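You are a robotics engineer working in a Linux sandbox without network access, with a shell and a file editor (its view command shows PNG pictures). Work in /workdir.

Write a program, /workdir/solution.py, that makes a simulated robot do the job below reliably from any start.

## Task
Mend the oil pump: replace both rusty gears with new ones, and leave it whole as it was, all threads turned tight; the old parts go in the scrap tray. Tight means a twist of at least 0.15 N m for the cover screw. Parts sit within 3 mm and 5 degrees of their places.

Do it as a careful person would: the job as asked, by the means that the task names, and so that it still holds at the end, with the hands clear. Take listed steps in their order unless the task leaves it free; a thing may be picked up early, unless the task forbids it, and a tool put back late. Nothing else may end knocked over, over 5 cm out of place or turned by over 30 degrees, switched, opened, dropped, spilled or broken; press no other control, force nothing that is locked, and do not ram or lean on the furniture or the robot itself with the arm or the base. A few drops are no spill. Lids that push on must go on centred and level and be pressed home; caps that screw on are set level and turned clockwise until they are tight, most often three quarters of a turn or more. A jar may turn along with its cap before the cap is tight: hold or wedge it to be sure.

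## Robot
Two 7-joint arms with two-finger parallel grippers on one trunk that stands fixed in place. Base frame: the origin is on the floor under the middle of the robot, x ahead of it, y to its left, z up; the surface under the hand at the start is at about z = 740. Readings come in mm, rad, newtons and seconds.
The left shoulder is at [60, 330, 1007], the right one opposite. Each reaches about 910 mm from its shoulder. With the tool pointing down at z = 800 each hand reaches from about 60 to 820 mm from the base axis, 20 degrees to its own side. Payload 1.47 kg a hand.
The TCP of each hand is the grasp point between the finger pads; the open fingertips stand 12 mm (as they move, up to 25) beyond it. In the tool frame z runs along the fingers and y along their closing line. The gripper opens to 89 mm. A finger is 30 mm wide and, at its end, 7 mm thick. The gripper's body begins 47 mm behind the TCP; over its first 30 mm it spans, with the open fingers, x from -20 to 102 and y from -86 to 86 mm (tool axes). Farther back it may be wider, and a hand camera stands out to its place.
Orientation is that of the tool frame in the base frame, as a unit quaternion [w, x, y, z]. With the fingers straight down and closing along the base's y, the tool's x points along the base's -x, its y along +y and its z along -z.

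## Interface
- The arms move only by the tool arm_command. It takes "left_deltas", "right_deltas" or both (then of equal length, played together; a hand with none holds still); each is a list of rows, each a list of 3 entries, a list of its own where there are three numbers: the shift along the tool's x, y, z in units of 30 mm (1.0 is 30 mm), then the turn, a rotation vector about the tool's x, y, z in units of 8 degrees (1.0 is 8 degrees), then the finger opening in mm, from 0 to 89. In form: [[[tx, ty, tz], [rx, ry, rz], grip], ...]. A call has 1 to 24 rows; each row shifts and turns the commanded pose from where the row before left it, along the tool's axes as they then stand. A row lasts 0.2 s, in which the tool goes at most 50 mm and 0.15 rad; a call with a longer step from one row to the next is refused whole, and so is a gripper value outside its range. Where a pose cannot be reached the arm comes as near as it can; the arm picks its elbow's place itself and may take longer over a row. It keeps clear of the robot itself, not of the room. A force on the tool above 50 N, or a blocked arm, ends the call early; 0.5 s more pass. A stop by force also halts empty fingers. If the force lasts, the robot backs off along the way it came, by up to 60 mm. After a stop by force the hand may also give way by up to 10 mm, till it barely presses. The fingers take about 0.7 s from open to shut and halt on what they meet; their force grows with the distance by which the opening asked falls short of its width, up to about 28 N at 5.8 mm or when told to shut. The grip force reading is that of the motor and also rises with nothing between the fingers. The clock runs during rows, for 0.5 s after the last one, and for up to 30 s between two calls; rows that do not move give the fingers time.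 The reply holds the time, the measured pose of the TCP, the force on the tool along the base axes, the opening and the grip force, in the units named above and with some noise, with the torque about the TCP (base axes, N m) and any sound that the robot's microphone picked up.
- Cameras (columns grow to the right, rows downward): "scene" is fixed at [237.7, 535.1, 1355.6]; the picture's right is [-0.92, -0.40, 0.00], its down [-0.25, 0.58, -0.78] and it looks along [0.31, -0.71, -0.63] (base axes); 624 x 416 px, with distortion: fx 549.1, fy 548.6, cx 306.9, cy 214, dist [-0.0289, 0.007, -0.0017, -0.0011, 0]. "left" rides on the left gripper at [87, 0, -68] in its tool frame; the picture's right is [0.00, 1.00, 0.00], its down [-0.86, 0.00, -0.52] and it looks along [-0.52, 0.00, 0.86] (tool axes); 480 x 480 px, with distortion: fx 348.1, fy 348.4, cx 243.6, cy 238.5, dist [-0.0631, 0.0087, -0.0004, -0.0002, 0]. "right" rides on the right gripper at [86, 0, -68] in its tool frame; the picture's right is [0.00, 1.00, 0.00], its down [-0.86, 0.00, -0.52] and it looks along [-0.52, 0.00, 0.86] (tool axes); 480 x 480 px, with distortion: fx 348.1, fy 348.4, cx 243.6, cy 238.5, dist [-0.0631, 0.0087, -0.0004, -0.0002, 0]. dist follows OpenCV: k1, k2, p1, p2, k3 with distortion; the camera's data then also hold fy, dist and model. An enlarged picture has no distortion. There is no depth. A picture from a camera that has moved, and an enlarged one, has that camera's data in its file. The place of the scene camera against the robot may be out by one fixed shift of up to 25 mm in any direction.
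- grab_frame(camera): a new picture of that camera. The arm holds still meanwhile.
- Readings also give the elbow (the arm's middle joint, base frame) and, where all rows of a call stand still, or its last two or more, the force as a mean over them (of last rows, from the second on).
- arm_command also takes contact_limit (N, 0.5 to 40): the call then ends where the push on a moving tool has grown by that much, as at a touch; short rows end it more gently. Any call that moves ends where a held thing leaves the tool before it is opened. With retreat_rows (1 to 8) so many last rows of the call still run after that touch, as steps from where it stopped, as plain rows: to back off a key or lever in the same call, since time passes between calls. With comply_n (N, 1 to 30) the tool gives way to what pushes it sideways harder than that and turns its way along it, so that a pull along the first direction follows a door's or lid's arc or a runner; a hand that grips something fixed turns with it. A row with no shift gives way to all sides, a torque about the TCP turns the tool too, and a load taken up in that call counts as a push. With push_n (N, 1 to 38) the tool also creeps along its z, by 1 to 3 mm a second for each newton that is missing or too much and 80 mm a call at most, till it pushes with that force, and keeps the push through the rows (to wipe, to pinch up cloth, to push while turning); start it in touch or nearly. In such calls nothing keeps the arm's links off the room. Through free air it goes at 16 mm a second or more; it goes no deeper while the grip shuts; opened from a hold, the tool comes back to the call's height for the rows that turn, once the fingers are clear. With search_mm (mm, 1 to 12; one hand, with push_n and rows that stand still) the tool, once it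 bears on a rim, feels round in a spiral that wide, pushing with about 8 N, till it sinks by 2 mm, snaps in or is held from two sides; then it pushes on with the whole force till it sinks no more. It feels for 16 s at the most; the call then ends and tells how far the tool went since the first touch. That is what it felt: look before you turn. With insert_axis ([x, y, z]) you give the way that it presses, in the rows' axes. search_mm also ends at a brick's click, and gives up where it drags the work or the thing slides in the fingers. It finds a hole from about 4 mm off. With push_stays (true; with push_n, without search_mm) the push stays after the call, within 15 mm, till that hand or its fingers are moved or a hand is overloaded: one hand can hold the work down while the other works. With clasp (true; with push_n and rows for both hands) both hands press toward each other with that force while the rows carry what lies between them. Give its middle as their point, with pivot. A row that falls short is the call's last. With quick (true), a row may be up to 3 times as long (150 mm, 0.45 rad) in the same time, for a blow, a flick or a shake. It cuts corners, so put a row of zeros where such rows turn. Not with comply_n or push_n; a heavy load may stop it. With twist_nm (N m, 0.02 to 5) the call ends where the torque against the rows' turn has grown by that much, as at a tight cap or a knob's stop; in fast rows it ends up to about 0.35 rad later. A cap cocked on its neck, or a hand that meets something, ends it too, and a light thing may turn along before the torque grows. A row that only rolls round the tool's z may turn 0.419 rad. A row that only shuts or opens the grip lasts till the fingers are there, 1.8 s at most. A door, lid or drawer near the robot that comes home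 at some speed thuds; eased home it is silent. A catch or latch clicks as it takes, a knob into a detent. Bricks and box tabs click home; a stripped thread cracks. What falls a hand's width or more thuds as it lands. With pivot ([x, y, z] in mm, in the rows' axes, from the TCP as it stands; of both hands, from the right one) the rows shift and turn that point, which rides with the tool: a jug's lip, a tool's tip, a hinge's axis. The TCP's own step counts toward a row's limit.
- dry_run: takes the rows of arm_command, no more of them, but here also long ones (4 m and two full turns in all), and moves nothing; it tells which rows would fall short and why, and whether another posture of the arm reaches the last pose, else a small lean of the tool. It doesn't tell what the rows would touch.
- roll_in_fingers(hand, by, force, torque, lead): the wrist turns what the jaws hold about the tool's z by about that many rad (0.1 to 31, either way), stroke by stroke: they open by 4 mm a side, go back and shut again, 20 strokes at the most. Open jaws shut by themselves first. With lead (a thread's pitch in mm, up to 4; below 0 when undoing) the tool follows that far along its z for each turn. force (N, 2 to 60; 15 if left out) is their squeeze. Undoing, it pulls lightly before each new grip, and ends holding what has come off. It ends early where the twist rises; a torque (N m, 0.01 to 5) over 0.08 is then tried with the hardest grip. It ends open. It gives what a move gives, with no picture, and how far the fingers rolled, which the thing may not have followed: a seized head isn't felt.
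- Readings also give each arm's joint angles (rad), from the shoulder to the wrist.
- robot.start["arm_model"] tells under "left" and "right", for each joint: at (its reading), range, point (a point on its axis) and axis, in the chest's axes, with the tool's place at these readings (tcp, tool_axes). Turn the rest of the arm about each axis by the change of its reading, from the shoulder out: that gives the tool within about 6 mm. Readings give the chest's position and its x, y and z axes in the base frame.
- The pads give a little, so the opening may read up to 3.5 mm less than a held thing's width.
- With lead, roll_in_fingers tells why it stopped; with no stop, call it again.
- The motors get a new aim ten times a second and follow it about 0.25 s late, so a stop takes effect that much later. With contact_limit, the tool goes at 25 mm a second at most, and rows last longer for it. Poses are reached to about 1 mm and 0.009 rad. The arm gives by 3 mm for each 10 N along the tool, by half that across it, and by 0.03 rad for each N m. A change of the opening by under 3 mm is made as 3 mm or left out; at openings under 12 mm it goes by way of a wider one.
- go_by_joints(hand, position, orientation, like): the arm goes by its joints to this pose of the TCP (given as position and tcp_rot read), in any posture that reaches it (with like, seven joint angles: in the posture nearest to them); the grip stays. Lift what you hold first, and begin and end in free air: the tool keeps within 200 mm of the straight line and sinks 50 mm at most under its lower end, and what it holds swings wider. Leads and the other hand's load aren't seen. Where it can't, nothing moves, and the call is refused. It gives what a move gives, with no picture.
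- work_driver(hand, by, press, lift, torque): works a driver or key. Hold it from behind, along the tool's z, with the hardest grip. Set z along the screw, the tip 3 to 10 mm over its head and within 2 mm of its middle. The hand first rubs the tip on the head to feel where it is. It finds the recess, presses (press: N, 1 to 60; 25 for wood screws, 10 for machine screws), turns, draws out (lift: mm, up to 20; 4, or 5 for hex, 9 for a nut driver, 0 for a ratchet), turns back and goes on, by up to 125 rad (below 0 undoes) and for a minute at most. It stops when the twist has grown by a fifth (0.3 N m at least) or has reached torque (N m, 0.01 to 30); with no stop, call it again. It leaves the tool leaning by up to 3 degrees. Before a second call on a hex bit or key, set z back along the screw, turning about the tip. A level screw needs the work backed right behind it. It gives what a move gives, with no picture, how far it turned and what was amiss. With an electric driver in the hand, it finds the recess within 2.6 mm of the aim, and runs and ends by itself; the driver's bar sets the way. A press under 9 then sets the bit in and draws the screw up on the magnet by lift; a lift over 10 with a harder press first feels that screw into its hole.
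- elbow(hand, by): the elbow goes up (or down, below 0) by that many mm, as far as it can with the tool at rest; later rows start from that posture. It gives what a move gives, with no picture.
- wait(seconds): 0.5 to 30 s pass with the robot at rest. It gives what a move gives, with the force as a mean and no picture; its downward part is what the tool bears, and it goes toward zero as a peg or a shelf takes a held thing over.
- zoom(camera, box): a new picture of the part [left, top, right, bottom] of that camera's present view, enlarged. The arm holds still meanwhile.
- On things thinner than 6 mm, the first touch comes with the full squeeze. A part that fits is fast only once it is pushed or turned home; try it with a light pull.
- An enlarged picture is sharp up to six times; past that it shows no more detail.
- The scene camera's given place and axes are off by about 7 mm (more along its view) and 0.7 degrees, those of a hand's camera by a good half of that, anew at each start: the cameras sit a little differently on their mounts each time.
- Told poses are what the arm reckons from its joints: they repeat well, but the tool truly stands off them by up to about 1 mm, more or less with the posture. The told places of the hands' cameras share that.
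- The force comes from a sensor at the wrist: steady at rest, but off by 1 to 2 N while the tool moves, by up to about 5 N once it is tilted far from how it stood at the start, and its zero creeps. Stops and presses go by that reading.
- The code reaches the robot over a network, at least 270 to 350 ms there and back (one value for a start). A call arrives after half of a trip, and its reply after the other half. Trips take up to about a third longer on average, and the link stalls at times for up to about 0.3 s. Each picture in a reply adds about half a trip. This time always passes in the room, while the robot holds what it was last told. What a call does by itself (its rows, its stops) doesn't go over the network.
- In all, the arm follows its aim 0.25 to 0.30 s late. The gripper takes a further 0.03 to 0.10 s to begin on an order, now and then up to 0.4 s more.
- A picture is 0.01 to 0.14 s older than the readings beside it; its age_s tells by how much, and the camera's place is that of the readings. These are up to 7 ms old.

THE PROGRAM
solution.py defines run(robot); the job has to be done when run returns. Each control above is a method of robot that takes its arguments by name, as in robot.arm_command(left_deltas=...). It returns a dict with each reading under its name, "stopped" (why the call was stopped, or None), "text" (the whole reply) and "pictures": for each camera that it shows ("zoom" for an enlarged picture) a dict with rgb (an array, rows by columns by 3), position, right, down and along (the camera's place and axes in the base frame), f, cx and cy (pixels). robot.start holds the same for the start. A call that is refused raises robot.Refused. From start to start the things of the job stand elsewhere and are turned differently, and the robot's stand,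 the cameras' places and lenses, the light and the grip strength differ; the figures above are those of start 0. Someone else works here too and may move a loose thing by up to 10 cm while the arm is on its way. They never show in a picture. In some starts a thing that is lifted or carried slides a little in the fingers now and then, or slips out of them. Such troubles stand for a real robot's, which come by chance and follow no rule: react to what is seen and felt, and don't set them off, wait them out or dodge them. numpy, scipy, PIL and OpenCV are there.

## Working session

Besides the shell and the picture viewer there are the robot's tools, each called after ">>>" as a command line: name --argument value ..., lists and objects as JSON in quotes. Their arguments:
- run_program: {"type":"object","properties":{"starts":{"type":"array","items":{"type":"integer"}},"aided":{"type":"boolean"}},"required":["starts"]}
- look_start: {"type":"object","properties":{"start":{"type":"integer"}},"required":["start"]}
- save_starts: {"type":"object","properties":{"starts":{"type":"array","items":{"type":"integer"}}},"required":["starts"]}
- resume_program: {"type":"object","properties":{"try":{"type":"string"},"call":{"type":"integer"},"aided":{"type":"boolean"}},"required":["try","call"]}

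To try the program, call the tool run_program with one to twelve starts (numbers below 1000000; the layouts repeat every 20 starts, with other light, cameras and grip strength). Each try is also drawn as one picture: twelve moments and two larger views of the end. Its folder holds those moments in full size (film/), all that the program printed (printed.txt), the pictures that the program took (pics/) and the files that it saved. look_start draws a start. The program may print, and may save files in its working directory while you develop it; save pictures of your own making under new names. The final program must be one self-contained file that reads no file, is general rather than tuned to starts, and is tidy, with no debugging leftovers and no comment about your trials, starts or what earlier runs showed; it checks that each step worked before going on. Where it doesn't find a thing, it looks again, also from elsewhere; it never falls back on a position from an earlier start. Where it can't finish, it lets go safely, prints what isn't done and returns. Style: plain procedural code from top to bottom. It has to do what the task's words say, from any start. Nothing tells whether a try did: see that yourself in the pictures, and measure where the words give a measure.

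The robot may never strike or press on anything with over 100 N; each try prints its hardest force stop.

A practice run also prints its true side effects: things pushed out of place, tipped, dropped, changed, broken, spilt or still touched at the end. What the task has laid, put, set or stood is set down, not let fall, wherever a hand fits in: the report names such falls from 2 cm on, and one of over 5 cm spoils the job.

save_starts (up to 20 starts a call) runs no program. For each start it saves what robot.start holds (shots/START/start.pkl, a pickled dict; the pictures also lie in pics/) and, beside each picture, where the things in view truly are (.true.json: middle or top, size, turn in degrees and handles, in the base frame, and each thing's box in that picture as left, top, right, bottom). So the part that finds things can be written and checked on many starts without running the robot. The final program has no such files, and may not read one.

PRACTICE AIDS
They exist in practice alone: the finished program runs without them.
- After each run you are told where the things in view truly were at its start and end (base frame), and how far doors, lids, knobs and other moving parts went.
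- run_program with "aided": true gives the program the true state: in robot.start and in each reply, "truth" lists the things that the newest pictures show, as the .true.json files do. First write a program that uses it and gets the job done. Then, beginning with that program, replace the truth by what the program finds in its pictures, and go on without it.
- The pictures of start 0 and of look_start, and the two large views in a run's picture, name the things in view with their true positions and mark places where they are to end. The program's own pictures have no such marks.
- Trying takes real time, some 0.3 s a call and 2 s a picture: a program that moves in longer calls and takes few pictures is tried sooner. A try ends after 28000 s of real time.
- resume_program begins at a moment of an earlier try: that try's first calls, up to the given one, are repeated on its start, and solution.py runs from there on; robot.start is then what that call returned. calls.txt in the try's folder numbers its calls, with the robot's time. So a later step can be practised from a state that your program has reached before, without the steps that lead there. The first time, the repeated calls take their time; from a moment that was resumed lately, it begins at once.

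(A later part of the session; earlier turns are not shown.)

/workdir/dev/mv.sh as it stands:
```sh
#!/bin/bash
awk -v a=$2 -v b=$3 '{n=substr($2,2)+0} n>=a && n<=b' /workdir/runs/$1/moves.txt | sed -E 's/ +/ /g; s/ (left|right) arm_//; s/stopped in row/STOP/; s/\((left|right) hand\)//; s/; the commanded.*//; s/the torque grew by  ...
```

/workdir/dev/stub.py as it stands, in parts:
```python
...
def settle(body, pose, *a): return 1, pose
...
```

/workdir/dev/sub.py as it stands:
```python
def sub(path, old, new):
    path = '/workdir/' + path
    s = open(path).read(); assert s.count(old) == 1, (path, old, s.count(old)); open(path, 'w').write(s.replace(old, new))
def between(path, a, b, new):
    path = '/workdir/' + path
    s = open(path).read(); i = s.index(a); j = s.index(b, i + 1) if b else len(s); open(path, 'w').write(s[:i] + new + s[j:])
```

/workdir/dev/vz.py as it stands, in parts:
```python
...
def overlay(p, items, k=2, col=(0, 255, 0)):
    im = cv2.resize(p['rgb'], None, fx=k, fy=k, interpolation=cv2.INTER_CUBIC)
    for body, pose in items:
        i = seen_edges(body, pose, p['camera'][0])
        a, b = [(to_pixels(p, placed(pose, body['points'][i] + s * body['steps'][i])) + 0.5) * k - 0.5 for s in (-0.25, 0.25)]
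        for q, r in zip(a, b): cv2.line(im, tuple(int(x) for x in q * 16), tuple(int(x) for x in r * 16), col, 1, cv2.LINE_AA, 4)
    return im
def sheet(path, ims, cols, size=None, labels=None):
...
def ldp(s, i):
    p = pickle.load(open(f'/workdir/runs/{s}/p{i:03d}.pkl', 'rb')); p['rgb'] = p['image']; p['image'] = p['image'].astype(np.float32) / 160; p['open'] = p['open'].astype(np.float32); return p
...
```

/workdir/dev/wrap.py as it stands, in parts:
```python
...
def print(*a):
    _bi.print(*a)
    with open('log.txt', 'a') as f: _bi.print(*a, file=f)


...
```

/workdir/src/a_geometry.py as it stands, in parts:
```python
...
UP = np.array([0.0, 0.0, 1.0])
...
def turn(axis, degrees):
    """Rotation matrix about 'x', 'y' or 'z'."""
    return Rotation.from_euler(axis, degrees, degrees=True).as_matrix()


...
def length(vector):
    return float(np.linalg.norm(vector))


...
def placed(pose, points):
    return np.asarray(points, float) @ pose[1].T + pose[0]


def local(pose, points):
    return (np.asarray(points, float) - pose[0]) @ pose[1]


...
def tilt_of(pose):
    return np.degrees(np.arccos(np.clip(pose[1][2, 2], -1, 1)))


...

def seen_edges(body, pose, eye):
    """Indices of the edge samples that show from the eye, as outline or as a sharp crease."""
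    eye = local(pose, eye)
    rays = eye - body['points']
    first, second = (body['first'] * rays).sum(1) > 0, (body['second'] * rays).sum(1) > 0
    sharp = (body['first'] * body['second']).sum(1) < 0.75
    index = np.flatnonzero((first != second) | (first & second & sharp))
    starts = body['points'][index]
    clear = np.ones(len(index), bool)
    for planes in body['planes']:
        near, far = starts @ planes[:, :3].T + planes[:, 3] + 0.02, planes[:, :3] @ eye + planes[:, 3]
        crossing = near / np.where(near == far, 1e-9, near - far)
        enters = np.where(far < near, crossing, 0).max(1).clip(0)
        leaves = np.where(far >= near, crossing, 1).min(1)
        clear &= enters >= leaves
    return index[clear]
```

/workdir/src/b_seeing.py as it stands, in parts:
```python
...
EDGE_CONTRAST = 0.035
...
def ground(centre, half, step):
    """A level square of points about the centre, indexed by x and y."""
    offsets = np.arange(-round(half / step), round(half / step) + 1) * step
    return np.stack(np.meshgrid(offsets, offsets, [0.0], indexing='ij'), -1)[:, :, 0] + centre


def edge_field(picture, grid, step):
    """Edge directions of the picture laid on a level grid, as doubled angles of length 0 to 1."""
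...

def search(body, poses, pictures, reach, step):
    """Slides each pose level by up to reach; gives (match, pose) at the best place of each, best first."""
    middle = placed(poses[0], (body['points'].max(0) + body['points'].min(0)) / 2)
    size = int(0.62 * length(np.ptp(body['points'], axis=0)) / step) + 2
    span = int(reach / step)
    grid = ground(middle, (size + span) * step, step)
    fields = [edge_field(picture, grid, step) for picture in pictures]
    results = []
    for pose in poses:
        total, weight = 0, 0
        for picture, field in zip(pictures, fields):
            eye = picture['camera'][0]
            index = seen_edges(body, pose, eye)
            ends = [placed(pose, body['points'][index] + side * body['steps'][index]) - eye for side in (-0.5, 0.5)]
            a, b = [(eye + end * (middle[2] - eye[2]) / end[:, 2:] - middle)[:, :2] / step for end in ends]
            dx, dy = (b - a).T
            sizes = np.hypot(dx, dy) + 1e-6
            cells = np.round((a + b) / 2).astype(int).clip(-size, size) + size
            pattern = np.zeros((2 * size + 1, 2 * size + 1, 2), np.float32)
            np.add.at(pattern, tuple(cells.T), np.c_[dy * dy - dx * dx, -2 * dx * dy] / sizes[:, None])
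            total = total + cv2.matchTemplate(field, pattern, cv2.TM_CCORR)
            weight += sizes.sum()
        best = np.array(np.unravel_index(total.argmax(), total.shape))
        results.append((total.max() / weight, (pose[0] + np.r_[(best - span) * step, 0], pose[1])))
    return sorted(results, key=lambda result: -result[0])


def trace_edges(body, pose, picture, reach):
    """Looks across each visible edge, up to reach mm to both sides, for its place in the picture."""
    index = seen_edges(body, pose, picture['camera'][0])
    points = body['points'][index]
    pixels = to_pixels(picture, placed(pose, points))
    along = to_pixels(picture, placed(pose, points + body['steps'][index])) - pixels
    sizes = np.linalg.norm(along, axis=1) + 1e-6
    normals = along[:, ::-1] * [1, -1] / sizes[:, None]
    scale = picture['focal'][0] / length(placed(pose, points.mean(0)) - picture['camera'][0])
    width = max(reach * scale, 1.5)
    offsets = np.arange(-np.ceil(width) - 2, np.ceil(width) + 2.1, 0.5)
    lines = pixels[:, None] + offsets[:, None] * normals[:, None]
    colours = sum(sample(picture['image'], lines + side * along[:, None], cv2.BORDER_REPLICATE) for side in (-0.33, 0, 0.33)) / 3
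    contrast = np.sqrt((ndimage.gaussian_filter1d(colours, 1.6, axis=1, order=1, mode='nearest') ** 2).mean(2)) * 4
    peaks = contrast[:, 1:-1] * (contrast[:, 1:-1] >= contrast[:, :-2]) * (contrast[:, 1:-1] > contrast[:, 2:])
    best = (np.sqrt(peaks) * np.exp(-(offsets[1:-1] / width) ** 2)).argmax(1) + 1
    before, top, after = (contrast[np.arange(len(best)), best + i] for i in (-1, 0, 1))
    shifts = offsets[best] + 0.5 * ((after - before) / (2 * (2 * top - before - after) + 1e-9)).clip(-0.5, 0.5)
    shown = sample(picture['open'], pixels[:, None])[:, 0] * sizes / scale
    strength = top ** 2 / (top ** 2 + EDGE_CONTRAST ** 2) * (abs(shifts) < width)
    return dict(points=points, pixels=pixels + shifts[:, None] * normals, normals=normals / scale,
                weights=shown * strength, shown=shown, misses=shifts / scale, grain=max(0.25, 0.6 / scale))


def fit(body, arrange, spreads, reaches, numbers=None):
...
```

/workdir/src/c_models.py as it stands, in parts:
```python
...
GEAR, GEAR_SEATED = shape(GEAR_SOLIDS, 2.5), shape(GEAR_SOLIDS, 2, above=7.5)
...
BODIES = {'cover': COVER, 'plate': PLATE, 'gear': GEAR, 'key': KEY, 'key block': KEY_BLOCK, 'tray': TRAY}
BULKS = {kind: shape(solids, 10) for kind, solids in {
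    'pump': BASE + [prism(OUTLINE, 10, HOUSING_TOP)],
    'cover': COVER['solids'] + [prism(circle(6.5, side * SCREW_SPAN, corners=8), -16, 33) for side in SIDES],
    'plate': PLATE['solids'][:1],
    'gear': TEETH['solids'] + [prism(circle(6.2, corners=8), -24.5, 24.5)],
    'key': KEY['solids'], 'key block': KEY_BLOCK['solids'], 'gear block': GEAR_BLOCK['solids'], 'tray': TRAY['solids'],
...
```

```bash
cd /workdir && ls runs/032_start54 | grep -v "^p[0-9]\|^f[0-9]\|^ck_" ; ls runs | head -50 | tr '\n' ' '; df -h /workdir | tail -1; du -sh runs; cat dev/vz.py; cat dev/stub.py | head -80
```

```text
calls.txt
film
film.png
moves.txt
pics
printed.txt
solution.py
002_start0 003_start0 004_start0 005_start0 006_start0 007_start0 008_start0 009_start0 010_start11 010_start13 010_start15 010_start18 010_start2 010_start4 010_start5 010_start6 011_start0 011_start1 011_start2 012_start0 013_start0 014_start20 014_start21 014_start22 014_start23 015_start24 015_start25 015_start26 015_start27 015_start28 015_start29 015_start30 015_start31 015_start32 015_start33 015_start35 015_start38 016_start22 017_start1 017_start12 017_start16 017_start18 018_start12 019_start12 020_start1 020_start10 020_start4 020_start7 021_start7 022_start7 /dev/vda        252G  7.7G   74G  10% /
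6.2G	runs
import pickle, sys, glob, json, time
for f in sorted(glob.glob('/workdir/src/[a-d]_*.py')): exec(open(f).read())
def load(path, corr=None):
    d = pickle.load(open(path if path.endswith('.pkl') else path + '.pkl', 'rb'))
    if 'image' in d: return d
    rgb = d['rgb']; im = rgb.astype(np.float32)
    A = np.array([d['right'], d['down'], d['along']], float).T; u, _, vt = np.linalg.svd(A)
    op = np.ones(rgb.shape[:2], np.float32); op[:2] = op[-2:] = 0; op[:, :2] = op[:, -2:] = 0
    p = dict(rgb=rgb, image=im / 160, camera=(np.array(d['position'], float), u @ vt), focal=np.array([d['f'], d.get('fy', d['f'])]), centre=np.array([d['cx'], d['cy']]), dist=d.get('dist', [0] * 5), open=op, truth=d.get('truth'), tcp=d.get('tcp'))
    return p if corr is None else corrected(p, corr)
def tru(p, name): return [t for t in p['truth'] if t['name'] == name and 'centre' in t]
def ortho(p, centre, half, step):
    return sample(p['rgb'], to_pixels(p, ground(np.array(centre, float), half, step)))
def overlay(p, items, k=2, col=(0, 255, 0)):
    im = cv2.resize(p['rgb'], None, fx=k, fy=k, interpolation=cv2.INTER_CUBIC)
    for body, pose in items:
        i = seen_edges(body, pose, p['camera'][0])
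        a, b = [(to_pixels(p, placed(pose, body['points'][i] + s * body['steps'][i])) + 0.5) * k - 0.5 for s in (-0.25, 0.25)]
        for q, r in zip(a, b): cv2.line(im, tuple(int(x) for x in q * 16), tuple(int(x) for x in r * 16), col, 1, cv2.LINE_AA, 4)
    return im
def sheet(path, ims, cols, size=None, labels=None):
    size = size or ims[0].shape[1]
    h = int(size * ims[0].shape[0] / ims[0].shape[1])
    out = np.zeros((h * ((len(ims) - 1) // cols + 1), size * cols, 3), np.uint8)
    for i, im in enumerate(ims):
        if im.dtype != np.uint8: im = (np.clip(im, 0, 1) * 255).astype(np.uint8)
        if im.ndim == 2: im = np.dstack([im] * 3)
        t = cv2.resize(im, (size, h), interpolation=cv2.INTER_AREA if im.shape[1] > size else cv2.INTER_CUBIC).copy()
        if labels: cv2.putText(t, str(labels[i]), (3, 14), 0, 0.45, (255, 255, 0), 1)
        out[i // cols * h:(i // cols + 1) * h, i % cols * size:(i % cols + 1) * size] = t
    cv2.imwrite(path, out[..., ::-1])
def gridded(p, centre, half, step, every=5):
    im = ortho(p, centre, half, step).copy(); n = im.shape[0]; c = n // 2
    for k in range(-int(half // every), int(half // every) + 1):
        x = int(round(c + k * every / step))
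        if 0 <= x < n:
            col = (255, 0, 0) if k == 0 else (0, 255, 255) if k % 2 == 0 else (0, 120, 120)
            im[x, ::4] = col; im[::4, x] = col
    return im
def dimfit(build, q, free, sets, spacing, reaches, verbose=True):
    """sets: list of dict(arrange, spreads, n). joint fit of dims"""
    for reach in reaches:
        sol = build(q); B = shape(sol, spacing)
        # sample -> vertex weights
        V = np.vstack(sol); W = []; base = 0
        for corners in sol:
            hull = ConvexHull(corners)
            for face, others in enumerate(hull.neighbors):
                for k, other in enumerate(others):
                    if other < face or hull.equations[face, :3] @ hull.equations[other, :3] > 0.9999: continue
                    ia, ib = np.delete(hull.simplices[face], k); c = int(np.ceil(length(corners[ib] - corners[ia]) / spacing))
                    W += [(base + ia, base + ib, (i + .5) / c) for i in range(c)]
            base += len(corners)
        W = np.array(W); ia, ib, fr = W[:, 0].astype(int), W[:, 1].astype(int), W[:, 2:]
        D = []
        for k in free:
            dV = (np.vstack(build(dict(q, **{k: q[k] + 0.01}))) - V) / 0.01; D.append(dV[ia] * (1 - fr) + dV[ib] * fr)
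        H = np.eye(len(free)) * 2.0; g = np.zeros(len(free)); shares = []
        for S in sets:
            n0 = S['n']; ar = S['arrange']
            n, sh = fit(B, lambda n: ar(n + n0), S['spreads'], [reach] * 2); S['n'] = n = n + n0; shares.append(sh)
            pose, pics = ar(n); Jl, Jd, r = [], [], []
            alt = [ar(n + 0.01 * e) for e in np.eye(len(n))]
            for j, p in enumerate(pics):
                t = trace_edges(B, pose, p, reach); idx = seen_edges(B, pose, p['camera'][0])
                f = lambda p, pose, pts: ((to_pixels(p, placed(pose, pts)) - t['pixels']) * t['normals']).sum(1)
                m = f(p, pose, t['points']); w = np.sqrt(t['weights'] / (1 + (m / max(t['grain'], .35 * reach)) ** 2))
                Jl.append(np.array([(f(a[1][j], a[0], t['points']) - m) / 0.01 * w for a in alt]).T)
                Jd.append(np.array([(f(p, pose, t['points'] + 0.01 * d[idx]) - m) / 0.01 * w for d in D]).T); r.append(m * w)
            Jl, Jd, r = np.vstack(Jl), np.vstack(Jd), np.concatenate(r)
            A = np.linalg.inv(Jl.T @ Jl + np.diag(0.25 / np.array(S['spreads']) ** 2))
            H += Jd.T @ Jd - Jd.T @ Jl @ A @ Jl.T @ Jd; g += Jd.T @ r - Jd.T @ Jl @ A @ Jl.T @ r
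        st = -np.linalg.solve(H, g)
        for k, d in zip(free, st): q[k] += d
        if verbose: print(reach, 'share %.3f' % np.mean(shares), {k: round(float(q[k]), 2) for k in free})
    return q
import os
CAL = pickle.load(open('/workdir/dev/cal2.pkl', 'rb')) if os.path.exists('/workdir/dev/cal2.pkl') else {}
MNT = {}
def rundir(s): return glob.glob(f'/workdir/runs/01[45]_start{s}/')[0]
def mount(s, h):
    if (s, h) not in MNT:
        ps = [load(rundir(s) + f'cal{h}_{i}') for i in range(3)]
        A = np.vstack([np.c_[p['tcp'][1], np.eye(3)] for p in ps]); y = np.concatenate([p['camera'][0] - p['tcp'][0] for p in ps])
        x = np.linalg.lstsq(np.vstack([A, [0, 0, 0, 0, 0, 1]]), np.r_[y, 0], rcond=None)[0]
        MNT[s, h] = (x[:3], Rotation.from_matrix([p['tcp'][1].T @ p['camera'][1] for p in ps]).mean().as_matrix()), x[3:]
    return MNT[s, h]
def ld(s, name, h='right', cal=True):
    p = load(rundir(s) + name)
    try: m, b = mount(s, h)
    except Exception: return p
    p['camera'] = (p['camera'][0] - b, p['camera'][1]); R = p['camera'][1] @ m[1].T
    p['tool'] = (p['camera'][0] - R @ m[0], R)
    return corrected(p, CAL[s, h][0]) if cal and (s, h) in CAL else p
STARTS = (24, 25, 26, 27, 28, 29, 30, 31, 32, 33, 35)
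np.set_printoptions(suppress=True, linewidth=200)
def ldp(s, i):
    p = pickle.load(open(f'/workdir/runs/{s}/p{i:03d}.pkl', 'rb')); p['rgb'] = p['image']; p['image'] = p['image'].astype(np.float32) / 160; p['open'] = p['open'].astype(np.float32); return p
np.set_printoptions(suppress=True, precision=2, linewidth=200)
# kinematic stub: tests planning and flow on the 20 layouts without pictures
import sys, glob, time, pickle, types
sys.path.insert(0, '/workdir/dev'); from lay import lay
exec(''.join(open(f).read() for f in sorted(glob.glob('/workdir/src/*.py'))))
np.set_printoptions(suppress=True, precision=1)
class Refused(Exception): pass
class Stub:
    Refused = Refused
    def __init__(s, n):
        s.start = pickle.load(open(f'/workdir/shots/{n}/start.pkl', 'rb')); s.t = 0; s.calls = 0; s.minroom = []
        s.pose = {h: (np.array(s.start[h + '_position']), Rotation.from_quat(np.roll(s.start[h + '_tcp_rot'], -1)).as_matrix()) for h in HANDS}
        s.j7 = {h: s.start[h + '_joint angles'][6] for h in HANDS}; s.w = {h: 89 for h in HANDS}; s.obj = 0
    def reply(s, stopped=None):
        r = dict(time_s=s.t, stopped=stopped, text=''); s.calls += 1; s.t += 0.85
        for h in HANDS:
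            r[h + '_position'] = s.pose[h][0].tolist(); r[h + '_tcp_rot'] = np.roll(Rotation.from_matrix(s.pose[h][1]).as_quat(), 1).tolist()
            r[h + '_width'] = s.w[h]; r[h + '_joint angles'] = [0] * 6 + [s.j7[h]]; r[h + '_wrist_torque'] = [0, 0, 0]; r[h + '_ft_force'] = [0, 0, 0]
        return r
    def wait(s, seconds): return s.reply()
    def elbow(s, **k): return s.reply()
    def arm_command(s, left_deltas=None, right_deltas=None, **k):
        h = 'left' if left_deltas else 'right'; rows = left_deltas or right_deltas
        assert 1 <= len(rows) <= 24
        for t, w, g in rows:
            t, w = np.array(t) * 30, np.array(w) * 8
            assert length(t) <= 50, t
            assert length(w) <= (24 if length(t) + length(w[:2]) == 0 else 8.59), w
            r0 = arm_state(h, s.pose[h])[1]
            s.pose[h] = compose(s.pose[h], (t, spin(w))); s.t += max(0.2, length(t) / 25 if 'contact_limit' in k else 0)
            spare, r1 = arm_state(h, s.pose[h]); s.j7[h] += OUTWARD[h] * np.radians(wrap(r1 - r0))
            if spare < 0: print('   !! reach', spare, s.pose[h][0])
            if abs(s.j7[h]) > 3.4: print('   !! j7', s.j7[h], r1)
            s.w[h] = max(g, s.obj) if g == 0 else g
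        return s.reply()
def look(points=None): state['robot'].t += 1.2
measure_pump = measure_hold = measure_loose = lambda *a: None
def inspect_gear(name, point):
    [0 for _ in go_over(point, 132)]
    p = things[name]; t = min(GEAR_RESTS, key=lambda r: abs(r - tilt_of(p)))
    things[name] = resting_gear(at_height(p[0], TABLE), t, heading(p[1][:, 2])); return True
_take = take
def take(name, choice):
    if choice:
        state['robot'].obj = choice[3]
        if V: print('   take', name, choice[0], 'tilt %.0f' % tilt_of(things[name]), 'open', choice[2], 'lean %.0f' % (180 - tilt_of(choice[1])), 'room %.1f' % room(moving_bulks(choice[1], choice[2]), (name, 'pump') if name in fitted else (name,)), 'spare %.0f' % arm_state(choice[0], choice[1])[0])
    _take(name, choice)
def rest_on(goal):
    move(goal)
    if V: print('   put', state['held'], np.round((goal[0] - things['pump'][0])[:2]), 'lean %.0f' % (180 - tilt_of(goal)), 'room %.1f' % room(moving_bulks(goal, state['release'])), 'tilt %.0f' % tilt_of(compose(goal, state['hold'])))
    let_go()
def press_home(goal, *a): move(goal)
def settle(body, pose, *a): return 1, pose
def seated_gear(p, side): return 1, flat_pose(0, 0, 0, 0)
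def undo_screw(side):
    fetch('key', [state['worker']])
    top = pump_point(side * SCREW_SPAN, 94); rotation = rolled_pose(state['hand'], top, 60)[1]
    travel((top + 18 * UP - rotation @ state['hold'][0], rotation))
    if V: print('   screw spare %.1f' % arm_state(state['hand'], tool())[0])
tighten_screw = undo_screw
def calibrate(worker): use(state['worker'] if worker else next(hand for hand in HANDS if hand != state['worker']))
def discover(name, pics, m): return 1, W[name]
def find_things(): things.update({k: v for k, v in W.items() if 'new' not in k})
def find_new_gear(name): things[name] = W[name]; inspect_gear(name, W[name][0])
V = int(sys.argv[1]); rng = np.random.default_rng(int(sys.argv[2]))
for n in map(int, sys.argv[3:] or range(20)):
    L = lay(n); W = {}; g = 0; rng = np.random.default_rng(100 * int(sys.argv[2]) + n)
    for t in L:
        nm = {'pump cover': 'pump', 'hex key': 'key', 'key block': 'key block', 'gear block': 'gear block', 'scrap tray': 'tray'}.get(t['name'])
        if nm: W[nm] = flat_pose(*t['centre'][:2], TABLE + KEY_DEPTH * (nm == 'key'), t['yaw'])
        if t['name'] == 'new gear': g += 1; W['new gear %d' % g] = resting_gear(np.array([*t['centre'][:2], TABLE]), min(GEAR_RESTS, key=lambda r: abs(r - t['tilt'])), rng.uniform(0, 360))
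    W.setdefault('tray', flat_pose(W['pump'][0][0] - 50, W['pump'][0][1] + 190, TABLE, -80))
    W['leaflet'] = flat_pose(W['pump'][0][0] + 178, W['pump'][0][1] - 125, TABLE, 0)
    t0 = time.time(); r = Stub(n); print('layout', n, end=' ' if not V else '\n'); run(r); print('     sim %.0f calls %d cpu %.0f' % (r.t, r.calls, time.time() - t0))
```

```bash
cd /workdir && W=230 dev/mv.sh 032_start59 172 186; echo; W=230 dev/mv.sh 032_start56 168 203
```

```text
 420.4 #172 rows 15 p [599.6,-5.6,853.8] roll 121.7 lean 0.2 F [-0.1,0.3,0.6] T [-0.05,-0.05,0.0] w 28.1 gf 0 j [11,42,30,80,-22,63,-46] bend 60 | | 
 421.7 #173 left elbo rows 0 {'hand': 'left','by': 250} p [599.6,-5.9,853.9] roll 121.7 lean 0.1 F [-0.2,0.0,0.3] T [0.0,-0.04,0.0] w 28.1 gf 0 j [17,41,21,81,-15,62,-50] bend 60 | | left hand out of reach,approached as far as the
 423.1 #174 left wait rows 0 {'seconds': 0.5} p [599.5,-5.8,853.8] roll 121.7 lean 0.1 F [0.0,0.0,0.1] T [-0.01,0.0,0.0] w 28.1 gf 0 j [17,41,21,81,-15,61,-50] bend 60 | | 
 425.8 #176 rows 6 {'cl': 4} p [599.8,-4.9,823.2] roll 121.6 lean 0.1 F [-0.1,0.1,0.3] T [-0.01,-0.02,0.0] w 28.1 gf 0 j [17,43,21,82,-16,58,-49] bend 56 | | 
 427.0 #177 rows 1 p [599.9,-4.9,823.5] roll 121.6 lean 0.1 F [0.1,0.1,0.1] T [-0.04,-0.03,0.01] w 11.9 gf 28 j [17,43,21,82,-16,58,-49] bend 56 | | 
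 429.0 #178 rows 1 {'cl': 10} p [599.9,-4.8,854.2] roll 121.6 lean 0.2 F [-0.3,-0.1,0.4] T [0.02,-0.04,0.0] w 0.0 gf 23 j [17,40,21,81,-15,61,-50] bend 60 | STOP 1 : the held thing left the tool
 431.7 #179 rows 11 {'cl': 4} p [600.0,-5.0,836.2] roll 121.6 lean 0.1 F [-0.3,0.0,1.0] T [0.0,-0.05,0.01] w 0.0 gf 23 j [17,42,21,82,-16,59,-50] bend 58 | STOP 9 : touch
 433.2 #180 rows 1 p [600.0,-4.9,836.1] roll 121.6 lean 0.1 F [-0.2,0.1,0.0] T [-0.02,-0.04,0.0] w 28.1 gf 0 j [17,42,21,82,-16,59,-50] bend 58 | | 
 434.3 #181 rows 1 p [599.5,-4.5,865.3] roll 121.6 lean 0.1 F [0.0,0.5,-0.7] T [-0.08,0.0,0.0] w 28.1 gf 0 j [16,40,21,80,-15,63,-50] bend 61 | | 
 435.4 #182 rows 1 p [600.6,-4.9,854.8] roll 121.6 lean 0.2 F [-0.3,-0.1,-0.2] T [0.01,-0.05,0.01] w 28.1 gf 0 j [17,41,21,81,-15,62,-50] bend 60 | | 
 436.7 #183 left wait rows 0 {'seconds': 0.5} p [600.5,-4.8,854.8] roll 121.6 lean 0.1 F [-0.5,0.1,0.0] T [-0.02,-0.08,0.0] w 28.1 gf 0 j [17,41,21,81,-15,62,-50] bend 60 | | 
 439.6 #185 rows 7 {'cl': 4} p [600.7,-5.1,823.9] roll 121.6 lean 0.2 F [0.0,-0.3,0.1] T [0.04,0.01,0.01] w 28.1 gf 0 j [17,43,20,82,-16,58,-49] bend 57 | | 
 440.9 #186 rows 1 p [600.6,-4.8,823.8] roll 121.6 lean 0.2 F [-0.3,-0.1,0.3] T [0.0,-0.04,0.0] w 11.9 gf 28 j [17,43,20,82,-16,58,-49] bend 57 | | 

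 406.6 #168 rows 1 p [393.1,-251.4,765.8] roll 256.9 lean 0.1 F [-0.5,0.5,0.3] T [-0.06,-0.08,0.0] w 69.5 gf 0 j [12,2,1,155,0,23,-77] bend 22 | | 
 409.6 #169 rows 10 p [498.7,-68.4,848.6] roll 238.9 lean 0.2 F [-0.3,0.5,0.1] T [-0.04,-0.09,0.0] w 69.5 gf 0 j [22,17,10,117,-4,47,-56] bend 47 | | 
 411.0 #170 right wait rows 0 {'seconds': 0.5} p [498.3,-68.9,848.5] roll 238.9 lean 0.2 F [-0.7,0.4,0.0] T [-0.04,-0.12,0.0] w 69.5 gf 0 j [22,16,10,117,-4,47,-56] bend 47 | | 
 413.6 #172 rows 6 {'cl': 4} p [499.6,-70.7,820.2] roll 239.6 lean 0.1 F [-0.6,0.5,0.3] T [-0.05,-0.11,0.01] w 69.5 gf 0 j [21,19,10,118,-5,43,-56] bend 42 | | 
 415.5 #173 rows 1 p [498.9,-70.4,819.6] roll 239.5 lean 0.2 F [-0.3,0.7,0.2] T [-0.07,-0.07,0.0] w 54.0 gf 28 j [21,19,10,118,-5,43,-56] bend 42 | | 
 417.8 #174 rows 1 {'cl': 10} p [499.3,-70.4,856.3] roll 239.5 lean 0.2 F [-0.7,0.4,-2.0] T [-0.06,-0.12,0.01] w 54.0 gf 28 j [21,16,10,117,-4,48,-57] bend 48 | | 
 420.7 #175 rows 11 p [445.6,13.9,854.6] roll 252.3 lean 0.1 F [-0.2,0.3,-0.1] T [-0.04,-0.04,0.0] w 0.0 gf 15 j [26,17,17,115,-7,48,-67] bend 48 | STOP 4 : the held thing left the tool
 424.1 #176 rows 11 p [445.3,14.7,1029.9] roll 325.3 lean 0.2 F [-0.8,0.5,0.1] T [-0.05,-0.11,0.01] w 80.0 gf 0 j [19,8,25,98,-4,75,-143] bend 75 | | 
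 425.4 #177 right wait rows 0 {'seconds': 0.5} p [446.1,14.1,1029.8] roll 325.1 lean 0.1 F [-0.5,0.4,0.2] T [-0.05,-0.09,0.0] w 80.0 gf 0 j [19,8,25,98,-3,75,-143] bend 75 | | 
 428.8 #179 rows 10 p [445.3,14.5,1029.6] roll 249.7 lean 0.1 F [-0.5,0.2,0.2] T [-0.03,-0.09,0.01] w 80.0 gf 0 j [23,8,21,98,-3,75,-67] bend 75 | | 
 430.1 #180 right wait rows 0 {'seconds': 0.5} p [445.2,14.7,1029.5] roll 249.8 lean 0.1 F [-0.5,0.4,0.2] T [-0.05,-0.08,0.01] w 80.0 gf 0 j [23,8,21,98,-3,75,-68] bend 75 | | 
 434.2 #182 rows 8 p [404.5,-8.7,793.5] roll 227.1 lean 0.2 F [-0.3,0.4,0.3] T [-0.05,-0.07,0.02] w 62.0 gf 0 j [25,17,18,128,-9,36,-41] bend 36 | | 
 435.6 #183 right wait rows 0 {'seconds': 0.5} p [404.6,-9.1,793.7] roll 227.1 lean 0.2 F [-0.6,0.3,0.2] T [-0.04,-0.1,0.01] w 62.0 gf 0 j [25,17,18,128,-9,36,-41] bend 36 | | 
 438.4 #185 rows 7 {'cl': 4} p [405.2,-7.6,764.0] roll 226.6 lean 0.2 F [-2.0,0.4,2.9] T [-0.04,-0.19,0.01] w 62.0 gf 0 j [26,21,16,128,-12,32,-38] bend 31 | | 
 440.4 #186 rows 1 p [404.9,-5.9,769.8] roll 226.5 lean 0.1 F [-4.9,0.9,13.6] T [-0.12,0.06,-0.01] w 0.0 gf 22 j [26,21,17,128,-11,33,-39] bend 32 | | 
 442.9 #187 rows 1 p [405.2,-6.7,769.3] roll 226.4 lean 0.0 F [-0.5,0.4,0.2] T [-0.05,-0.09,0.0] w 62.0 gf 0 j [26,21,17,128,-11,33,-39] bend 32 | | 
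 443.9 #188 rows 1 p [404.6,-8.3,793.2] roll 226.5 lean 0.2 F [-0.6,0.2,0.2] T [-0.03,-0.1,0.0] w 62.0 gf 0 j [25,17,18,128,-9,36,-40] bend 35 | | 
 448.0 #189 rows 14 p [406.4,-22.5,1029.3] roll 325.4 lean 0.4 F [-0.3,0.5,0.1] T [-0.06,-0.05,0.0] w 80.0 gf 0 j [18,-3,23,110,1,73,-146] bend 72 | | 
 449.4 #190 right wait rows 0 {'seconds': 0.5} p [406.4,-22.5,1028.9] roll 325.2 lean 0.4 F [-0.3,0.5,0.2] T [-0.06,-0.06,0.0] w 80.0 gf 0 j [18,-3,23,110,1,73,-146] bend 72 | | 
 452.8 #192 rows 10 p [404.7,-21.5,1029.8] roll 249.9 lean 0.3 F [-0.6,0.7,0.0] T [-0.08,-0.09,0.0] w 80.0 gf 0 j [17,-3,25,110,2,73,-71] bend 73 | | 
 454.1 #193 right wait rows 0 {'seconds': 0.5} p [405.0,-21.9,1029.9] roll 250.1 lean 0.3 F [-0.6,0.6,0.1] T [-0.07,-0.1,0.0] w 80.0 gf 0 j [17,-3,24,110,2,73,-71] bend 73 | | 
 461.1 #195 rows 24 p [403.5,-7.8,814.0] roll 53.4 lean 0.3 F [-0.7,0.5,0.3] T [-0.04,-0.09,0.0] w 62.0 gf 0 j [26,14,17,127,-6,39,131] bend 39 | | 
 462.5 #196 rows 3 p [403.5,-7.2,793.2] roll 45.3 lean 0.2 F [-0.6,0.3,0.1] T [-0.03,-0.09,0.0] w 62.0 gf 0 j [28,17,15,128,-7,36,140] bend 35 | | 
 463.9 #197 right wait rows 0 {'seconds': 0.5} p [403.3,-7.2,793.3] roll 45.2 lean 0.2 F [-0.6,0.5,0.3] T [-0.07,-0.09,0.0] w 62.0 gf 0 j [28,17,15,128,-7,36,140] bend 35 | | 
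 466.8 #199 rows 7 {'cl': 4} p [403.5,-6.2,764.3] roll 45.1 lean 0.1 F [-1.7,0.0,2.5] T [-0.07,-0.18,-0.02] w 62.0 gf 0 j [29,21,14,128,-9,32,141] bend 31 | | 
 468.0 #200 rows 1 p [405.8,-5.2,769.8] roll 45.1 lean 0.5 F [-1.7,-1.0,3.6] T [-0.1,-0.05,-0.02] w 0.0 gf 20 j [29,20,14,128,-9,32,142] bend 31 | STOP 1 : the force on the tool passed its limit at 50 N (the readings are from afte
 469.4 #201 rows 1 p [405.4,-5.0,769.0] roll 45.2 lean 0.7 F [-1.3,0.3,-0.2] T [-0.07,-0.06,0.01] w 61.6 gf 0 j [29,21,14,128,-9,32,141] bend 31 | | stops so far: 1,the hardest at 50 N
 470.6 #202 rows 1 p [405.5,-4.6,798.6] roll 45.0 lean 0.7 F [-0.7,0.6,0.2] T [-0.07,-0.1,0.0] w 61.6 gf 0 j [28,16,15,128,-7,36,140] bend 35 | | stops so far: 1,the hardest at 50 N
 473.3 #203 rows 8 p [403.7,-20.5,1031.0] roll 35.1 lean 0.4 F [-0.5,0.3,-0.1] T [-0.04,-0.09,-0.01] w 79.6 gf 0 j [27,-3,15,110,1,73,144] bend 73 | | stops so far: 1,the hardest at 50 N
```

```bash
cd /workdir && sed -n '/== step 13 /,/== step 14 /p' runs/032_start56/printed.txt | cut -c1-250 | sed -E 's/ +/ /g'; ls runs/032_start56/f0[4-6]*
```

```text
 406.6 #168 == step 13 lay_aside ('plate',) real 838
 411.0 #171 measure_pump PUMP_PLATED pic [35] share 0.72 [499.2, -70.0, 740.2] yaw -90.0 tilt 0.0 n 0.1s
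 411.0 #171 truth [('rusty gear', [500.0, -85.0, 788.0], -72.0, 0), ('rusty gear', [500.0, -55.0, 788.0], -90.0, 0)]
 417.8 #174 take plate by right opening 70 w 54.0 lean 0 hold [ 0.4 0. 23.4]
 420.7 #175 STOP stopped in row 4 (right hand): the held thing left the tool; the commanded pose is now the measured one
Setback: the plate has left the fingers.
 430.1 #181 look_round_for plate PLATE pic [36, 37] share 0.87 [404.8, -22.4, 737.5] yaw -90.3 tilt 0.0 n 14.8s
 430.1 #181 truth [('wear plate', [407.0, -22.0, 743.0], -90.0, 180), ('new gear', [392.0, -103.0, 757.0], 23.0, 90)]
Setback: no hand has room to take the plate.
Setback: no hand has room to take the plate.
Setback: no hand has room to take the plate.
 435.6 #184 measure_loose plate PLATE pic [38] share 0.75 [405.3, -22.4, 739.8] yaw -90.2 tilt 0.0 n 0.1s
 435.6 #184 truth [('wear plate', [407.0, -22.0, 743.0], -90.0, 180), ('new gear', [392.0, -103.0, 757.0], 23.0, 90)]
Setback: could not take the plate: the fingers shut to 0 mm.
 454.1 #194 look_round_for plate PLATE pic [39, 40] share 0.89 [403.4, -21.3, 737.0] yaw -91.2 tilt 0.0 n 14.5s
 454.1 #194 truth [('wear plate', [405.0, -21.0, 743.0], -91.0, 180), ('new gear', [392.0, -103.0, 757.0], 23.0, 90)]
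 463.9 #198 measure_loose plate PLATE pic [41] share 0.76 [403.8, -20.7, 739.5] yaw -91.5 tilt 0.0 n 0.0s
 463.9 #198 truth [('wear plate', [405.0, -21.0, 743.0], -91.0, 180), ('new gear', [392.0, -103.0, 757.0], 23.0, 90)]
 468.0 #200 STOP stopped in row 1 (right hand): the force on the tool passed its limit at 50 N (the readings are from after the stop); the commanded pose is now the measured one
Setback: could not take the plate: the fingers shut to 0 mm.
 479.4 #208 look_round_for plate PLATE pic [42, 43] share 0.91 [393.7, -17.6, 738.5] yaw -92.6 tilt 0.0 n 12.6s
 479.4 #208 truth [('wear plate', [396.0, -18.0, 743.0], -93.0, 180), ('new gear', [392.0, -103.0, 757.0], 23.0, 90)]
 484.9 #211 measure_loose plate PLATE pic [44] share 0.78 [394.5, -17.0, 739.3] yaw -92.7 tilt 0.0 n 0.1s
 484.9 #211 truth [('wear plate', [396.0, -18.0, 743.0], -93.0, 180), ('new gear', [392.0, -103.0, 757.0], 23.0, 90)]
 494.1 #216 take plate by right opening 70 w 54.0 lean 0 hold [-0. 0. 22.2]
 500.2 #219 measure_hold PLATE pic [45] share 0.77 [364.6, 139.3, 769.1] yaw -30.0 tilt 0.4 n [0.38, -0.0, -0.19, -0.48, 0.33, 0.21] 0.3s
 500.2 #219 truth [('wear plate', [366.0, 139.0, 772.0], -30.0, 180), ('scrap tray', [491.0, 88.0, 755.0], -117.0, 0)]
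 505.5 #222 rest_on at [365. 140. 762.] dz 0.2 lean 0
 505.5 #222 == step 14 note_old_gears () real 992
runs/032_start56/f040_PLATE_89.jpg
runs/032_start56/f041_PLATE_75.jpg
runs/032_start56/f042_PLATE_90.jpg
runs/032_start56/f043_PLATE_90.jpg
runs/032_start56/f044_PLATE_77.jpg
runs/032_start56/f045_PLATE_77.jpg
runs/032_start56/f046_GEAR_SEATED_79.jpg
runs/032_start56/f046_PUMP_OPEN_77.jpg
runs/032_start56/f047_PUMP_OPEN_72.jpg
runs/032_start56/f048_GEAR_65.jpg
runs/032_start56/f048_TRAY_72.jpg
runs/032_start56/f049_PUMP_OPEN_67.jpg
runs/032_start56/f050_GEAR_37.jpg
runs/032_start56/f050_TRAY_84.jpg
runs/032_start56/f051_GEAR_81.jpg
runs/032_start56/f052_GEAR_80.jpg
runs/032_start56/f052_PUMP_OPEN_69.jpg
runs/032_start56/f053_GEAR_SEATED_86.jpg
runs/032_start56/f053_PUMP_OPEN_68.jpg
runs/032_start56/f054_GEAR_07.jpg
runs/032_start56/f057_GEAR_79.jpg
runs/032_start56/f058_GEAR_79.jpg
runs/032_start56/f059_GEAR_83.jpg
runs/032_start56/f060_GEAR_76.jpg
runs/032_start56/f061_GEAR_76.jpg
runs/032_start56/f062_GEAR_76.jpg
runs/032_start56/f063_GEAR_80.jpg
runs/032_start56/f064_GEAR_80.jpg
runs/032_start56/f065_GEAR_79.jpg
runs/032_start56/f066_GEAR_79.jpg
runs/032_start56/f067_GEAR_74.jpg
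runs/032_start56/f068_GEAR_85.jpg
runs/032_start56/f069_GEAR_81.jpg
```

```bash
cd /workdir && cp -r src src_bak_ctx8 && python3 - <<'E'
import sys; sys.path.insert(0,'dev')
from sub import *
between('src/a_geometry.py', 'def seen_edges', None, '''def in_sight(body, points, eye):
    """Which of the points the body leaves open to the eye, all in the body's frame."""
    clear = np.ones(len(points), bool)
    for planes in body['planes']:
        near, far = points @ planes[:, :3].T + planes[:, 3] + 0.02, planes[:, :3] @ eye + planes[:, 3]
        crossing = near / np.where(near == far, 1e-9, near - far)
        enters = np.where(far < near, crossing, 0).max(1).clip(0)
        leaves = np.where(far >= near, crossing, 1).min(1)
        clear &= enters >= leaves
    return clear


def seen_edges(body, pose, eye):
    """Indices of the edge samples that show from the eye, as outline or as a sharp crease."""
    eye = local(pose, eye)
    rays = eye - body['points']
    first, second = (body['first'] * rays).sum(1) > 0, (body['second'] * rays).sum(1) > 0
    sharp = (body['first'] * body['second']).sum(1) < 0.75
    index = np.flatnonzero((first != second) | (first & second & sharp))
    return index[in_sight(body, body['points'][index], eye)]
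''')
between('src/b_seeing.py', 'def search(', 'def trace_edges', '''def search(body, poses, pictures, reach, step, rises=(0,)):
    """Slides each pose level by up to reach, at each rise; gives (match, pose) at the best place of each, best first."""
    middle = placed(poses[0], (body['points'].max(0) + body['points'].min(0)) / 2)
    size = int(0.62 * length(np.ptp(body['points'], axis=0)) / step) + 2
    span = int(reach / step)
    grid = ground(middle, (size + span) * step, step)
    fields = [[edge_field(picture, grid + rise * UP, step) for rise in rises] for picture in pictures]
    results = []
    for pose in poses:
        total, weight = 0, 0
        for picture, layers in zip(pictures, fields):
            eye = picture['camera'][0]
            index = seen_edges(body, pose, eye)
            ends = [placed(pose, body['points'][index] + side * body['steps'][index]) - eye for side in (-0.5, 0.5)]
            a, b = [(eye + end * (middle[2] - eye[2]) / end[:, 2:] - middle)[:, :2] / step for end in ends]
            dx, dy = (b - a).T
            sizes = np.hypot(dx, dy) + 1e-6
            cells = np.round((a + b) / 2).astype(int).clip(-size, size) + size
            pattern = np.zeros((2 * size + 1, 2 * size + 1, 2), np.float32)
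            np.add.at(pattern, tuple(cells.T), np.c_[dy * dy - dx * dx, -2 * dx * dy] / sizes[:, None])
            total = total + np.array([cv2.matchTemplate(field, pattern, cv2.TM_CCORR) for field in layers])
            weight += sizes.sum()
        layer, i, j = np.unravel_index(total.argmax(), total.shape)
        results.append((total.max() / weight, (pose[0] + [(i - span) * step, (j - span) * step, rises[layer]], pose[1])))
    return sorted(results, key=lambda result: -result[0])


''')
sub('src/b_seeing.py', """    strength = top ** 2 / (top ** 2 + EDGE_CONTRAST ** 2) * (abs(shifts) < width)
""", """    strength = top ** 2 / (top ** 2 + EDGE_CONTRAST ** 2) * (abs(shifts) < width)
    for screen, place in picture.get('screens', ()):
        clear = in_sight(screen, local(place, placed(pose, points)), local(place, picture['camera'][0]))
        shown, strength = shown * np.where(clear, 1, 0.3), strength * clear
""")
E
sed -n '/== step 17 /,$p' runs/032_start54/printed.txt | cut -c1-220 | sed -E 's/ +/ /g' | head -24
cat > /tmp/t1.py <<'E'
exec(open('/workdir/dev/vz.py').read())
ps=[ldp('032_start54',i) for i in (73,74)]
print(ps[0]['things'].keys(), ps[0]['fitted'].keys(), ps[0]['things']['new gear 1'][0])
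sheet('/workdir/v/a.png',[p['rgb'] for p in ps],2,480)
E
python3 /tmp/t1.py
```

```text
 929.0 #471 == step 17 fit_gear (-1,) real 1834
 935.2 #476 measure_loose new gear 1 GEAR pic [72] share 0.81 [352.8, 94.3, 764.4] yaw 24.1 tilt 0.2 n 0.1s
 935.2 #476 truth [('new gear', [353.0, 95.0, 764.0], -84.0, 0), ('new gear', [415.0, 70.0, 764.0], 180.0, 0)]
 941.4 #479 take new gear 1 by left opening 28 w 12.0 lean 0 hold [ 0.2 -0. 36.3]
 944.9 #481 STOP stopped in row 8 (left hand): the held thing left the tool; the commanded pose is now the measured one
Setback: the new gear 1 has left the fingers.
 959.5 #491 fell_on_something new gear 1 GEAR_SEATED pic [73, 74] share 0.22 [506.9, 91.5, 795.9] yaw 47.9 tilt 2.9 n 13.9s
 959.5 #491 truth [('new gear', [501.0, 65.0, 798.0], 77.0, 147), ('new gear', [415.0, 70.0, 764.0], 180.0, 0)]
 988.5 #511 match_gear GEAR pic [77, 78] share 0.09 [664.0, -23.4, 761.2] yaw 42.1 tilt 44.4 n [(0, 0.06), (44, 0.09), (91, 0.08), (122, 0.08), (179, 0.08), (90, 0.06)] 1.5s
 988.5 #511 truth [('new gear', [501.0, 65.0, 798.0], 77.0, 147), ('gear block', [489.0, -95.0, 755.0], -90.0, 0)]
1003.7 #521 match_gear GEAR pic [79, 80] share 0.13 [558.7, 160.2, 764.2] yaw 46.5 tilt 1.0 n [(1, 0.13), (44, 0.12), (90, 0.11), (125, 0.11), (179, 0.09), (89, 0.12)] 1.5s
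1003.7 #521 truth [('cover screw', [612.0, 238.0, 760.0], 114.0, 0), ('new gear', [501.0, 65.0, 798.0], 77.0, 147)]
1019.1 #531 match_gear GEAR pic [81, 82] share 0.15 [521.5, 176.5, 757.7] yaw 168.4 tilt 86.1 n [(1, 0.14), (44, 0.12), (86, 0.15), (127, 0.13), (178, 0.13), (86, 0.15)] 1.4s
1019.1 #531 truth [('cover screw', [612.0, 238.0, 760.0], 114.0, 0), ('new gear', [501.0, 65.0, 798.0], 77.0, 147)]
Setback: the new gear 1 is not to be seen.
1049.1 #551 match_gear GEAR pic [85, 86] share 0.16 [266.2, 191.4, 757.5] yaw 5.9 tilt 85.3 n [(2, 0.1), (43, 0.11), (90, 0.15), (125, 0.1), (178, 0.08), (85, 0.16)] 1.4s
1049.1 #551 truth [('rusty gear', [404.0, 221.0, 768.0], -72.0, 0), ('scrap tray', [415.0, 251.0, 755.0], 33.0, 0)]
1065.2 #561 match_gear GEAR pic [87, 88] share 0.10 [264.0, 143.0, 757.7] yaw 81.3 tilt 87.3 n [(1, 0.09), (45, 0.09), (87, 0.1), (124, 0.09), (179, 0.09), (87, 0.08)] 1.4s
1065.2 #561 truth [('rusty gear', [404.0, 221.0, 768.0], -72.0, 0), ('new gear', [415.0, 70.0, 764.0], 180.0, 0)]
1081.3 #571 match_gear GEAR pic [89, 90] share 0.16 [541.7, 162.4, 764.2] yaw 47.7 tilt 0.3 n [(0, 0.16), (43, 0.12), (94, 0.15), (127, 0.13), (179, 0.1), (86, 0.13)] 1.3s
1081.3 #571 truth [('cover screw', [612.0, 238.0, 760.0], 114.0, 0), ('new gear', [501.0, 65.0, 798.0], 77.0, 147)]
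Setback: the new gear 1 is not to be seen.
1110.9 #591 match_gear GEAR pic [93, 94] share 0.10 [562.0, 169.5, 758.8] yaw 6.3 tilt 88.3 n [(2, 0.08), (46, 0.09), (91, 0.09), (127, 0.09), (178, 0.09), (88, 0.1)] 1.7s
1110.9 #591 truth [('cover screw', [612.0, 238.0, 760.0], 114.0, 0), ('pump cover', [591.0, 276.0, 755.0], -60.0, 0)]
dict_keys(['pump', 'tray', 'gear block', 'key block', 'leaflet', 'new gear 2', 'key', 'cover', 'plate', 'old gear 1', 'old gear 2', 'new gear 1']) dict_keys([]) [500.51  96.23 829.92]
```

View /workdir/v/a.png

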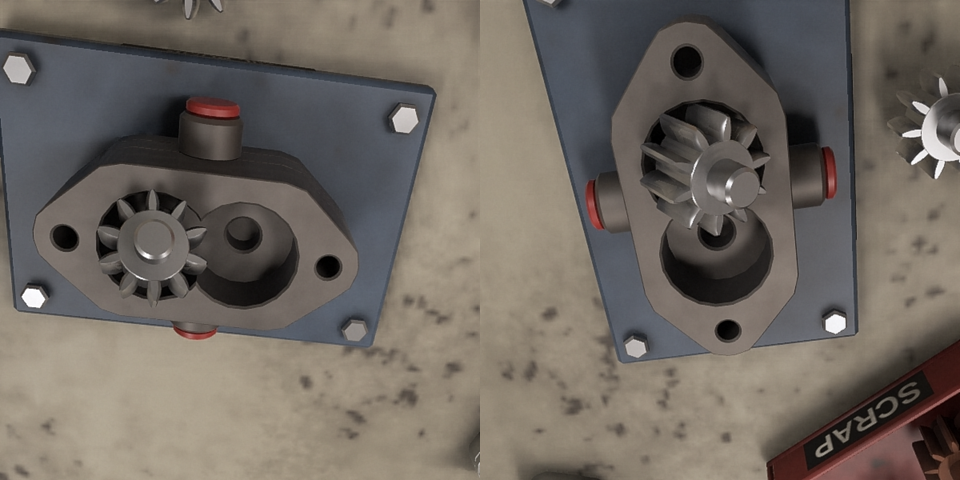

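```bash
cd /workdir && cat >> src/d_finding.py <<'E'


def match_tumbled(kind, pictures, point, reach, rises):
    """Tries a thing in every attitude and at every rise over the point."""
    body = BODIES[kind]
    most, gaps, spins, step = {'gear': (180, 12, (0, 18), 1.2), 'key': (180, 10, range(0, 180, 15), 2.5),
                               'plate': (90, 15, range(0, 180, 6), 3), 'cover': (90, 15, range(0, 180, 6), 3)}[kind]
    middle = (body['points'].max(0) + body['points'].min(0)) / 2
    rotations = [turn('z', yaw) @ turn('y', tilt) @ turn('z', roll) for tilt in range(0, most + 1, gaps) for roll in spins
                 for yaw in np.linspace(0, 360, 1 + int(360 / gaps * np.sin(np.radians(tilt))), endpoint=False)]
    rough = search(body, [(point - rotation @ middle, rotation) for rotation in rotations], pictures, reach, step, rises)
    found = [settle(body, pose, pictures, step * np.array([2.5, 1.7, 1.1, 0.7, 0.4]), (4, 4, 8, 4, 8, 8)) for _, pose in rough[:25]]
    state['dbg'] = rough, found
    return max(found, key=lambda result: result[0])
E
cat > /tmp/t1.py <<'E'
exec(open('/workdir/dev/vz.py').read())
state={}
ps=[ldp('032_start54',i) for i in (73,74)]
T=ps[0]['things']
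ps=[dict(p,screens=[(BULKS['pump'],T['pump'])]) for p in ps]
t=time.time()
s,pose=match_tumbled('gear',ps,T['pump'][0]+[0,0,50],70,range(-36,37,5))
print(s,pose[0],tilt_of(pose),time.time()-t)
r,f=state['dbg']
for a,b in zip(r,f): print('%.2f'%a[0],a[1][0].round(),round(tilt_of(a[1])),'-> %.2f'%b[0],b[1][0].round(1),round(tilt_of(b[1])))
sheet('/workdir/v/a.png',[overlay(p,[(GEAR,pose)]) for p in ps],2,600)
E
python3 /tmp/t1.py
```

```text
0.739144814485997 [500.73  64.51 798.67] 147.34871445866486 43.31836462020874
0.25 [499.  64. 799.] 24 -> 0.58 [497.7  65.5 801.6] 26
0.23 [459.  68. 784.] 72 -> 0.19 [458.7  67.8 785.9] 73
0.23 [459.  63. 779.] 108 -> 0.14 [459.2  63.9 777.4] 111
0.22 [463.  85. 764.] 72 -> 0.21 [463.3  84.6 763.4] 70
0.22 [500.  66. 799.] 156 -> 0.74 [500.7  64.5 798.7] 147
0.21 [463.  79. 759.] 108 -> 0.19 [464.1  79.4 760.6] 111
0.21 [463.  82. 759.] 120 -> 0.17 [463.1  82.6 758.5] 121
0.21 [464.  84. 759.] 72 -> 0.23 [464.3  84.  758.3] 72
0.21 [517. 115. 764.] 96 -> 0.02 [513.6 114.3 763.1] 98
0.21 [517. 114. 754.] 96 -> 0.03 [515.9 113.5 753.9] 97
0.21 [459.  63. 779.] 96 -> 0.14 [458.5  63.1 775.3] 100
0.20 [463.  85. 759.] 96 -> 0.19 [462.5  84.8 758.1] 94
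0.20 [459.  69. 784.] 60 -> 0.18 [458.5  69.1 784.7] 61
0.20 [463.  87. 764.] 60 -> 0.22 [463.4  86.3 764.2] 60
0.20 [520. 117. 754.] 96 -> 0.02 [516.6 117.2 753.6] 96
0.20 [459.  66. 779.] 120 -> 0.17 [459.   65.3 779.3] 117
0.19 [520. 110. 769.] 84 -> 0.04 [516.9 106.9 773. ] 85
0.19 [459.  64. 784.] 84 -> 0.13 [458.7  64.4 785.3] 82
0.19 [518. 116. 759.] 108 -> 0.01 [514.1 116.6 758.4] 105
0.19 [464.  79. 759.] 84 -> 0.19 [464.1  77.5 758. ] 79
0.19 [519. 110. 754.] 84 -> 0.01 [518.4 109.  753.5] 85
0.19 [460.  56. 784.] 84 -> 0.13 [460.9  55.5 786.8] 82
0.19 [502.  92. 779.] 108 -> 0.13 [502.7  90.6 782.5] 104
0.19 [459.  61. 779.] 108 -> 0.13 [459.8  60.7 777.8] 105
0.19 [518. 111. 769.] 96 -> 0.02 [516.1 111.4 768.9] 93
```

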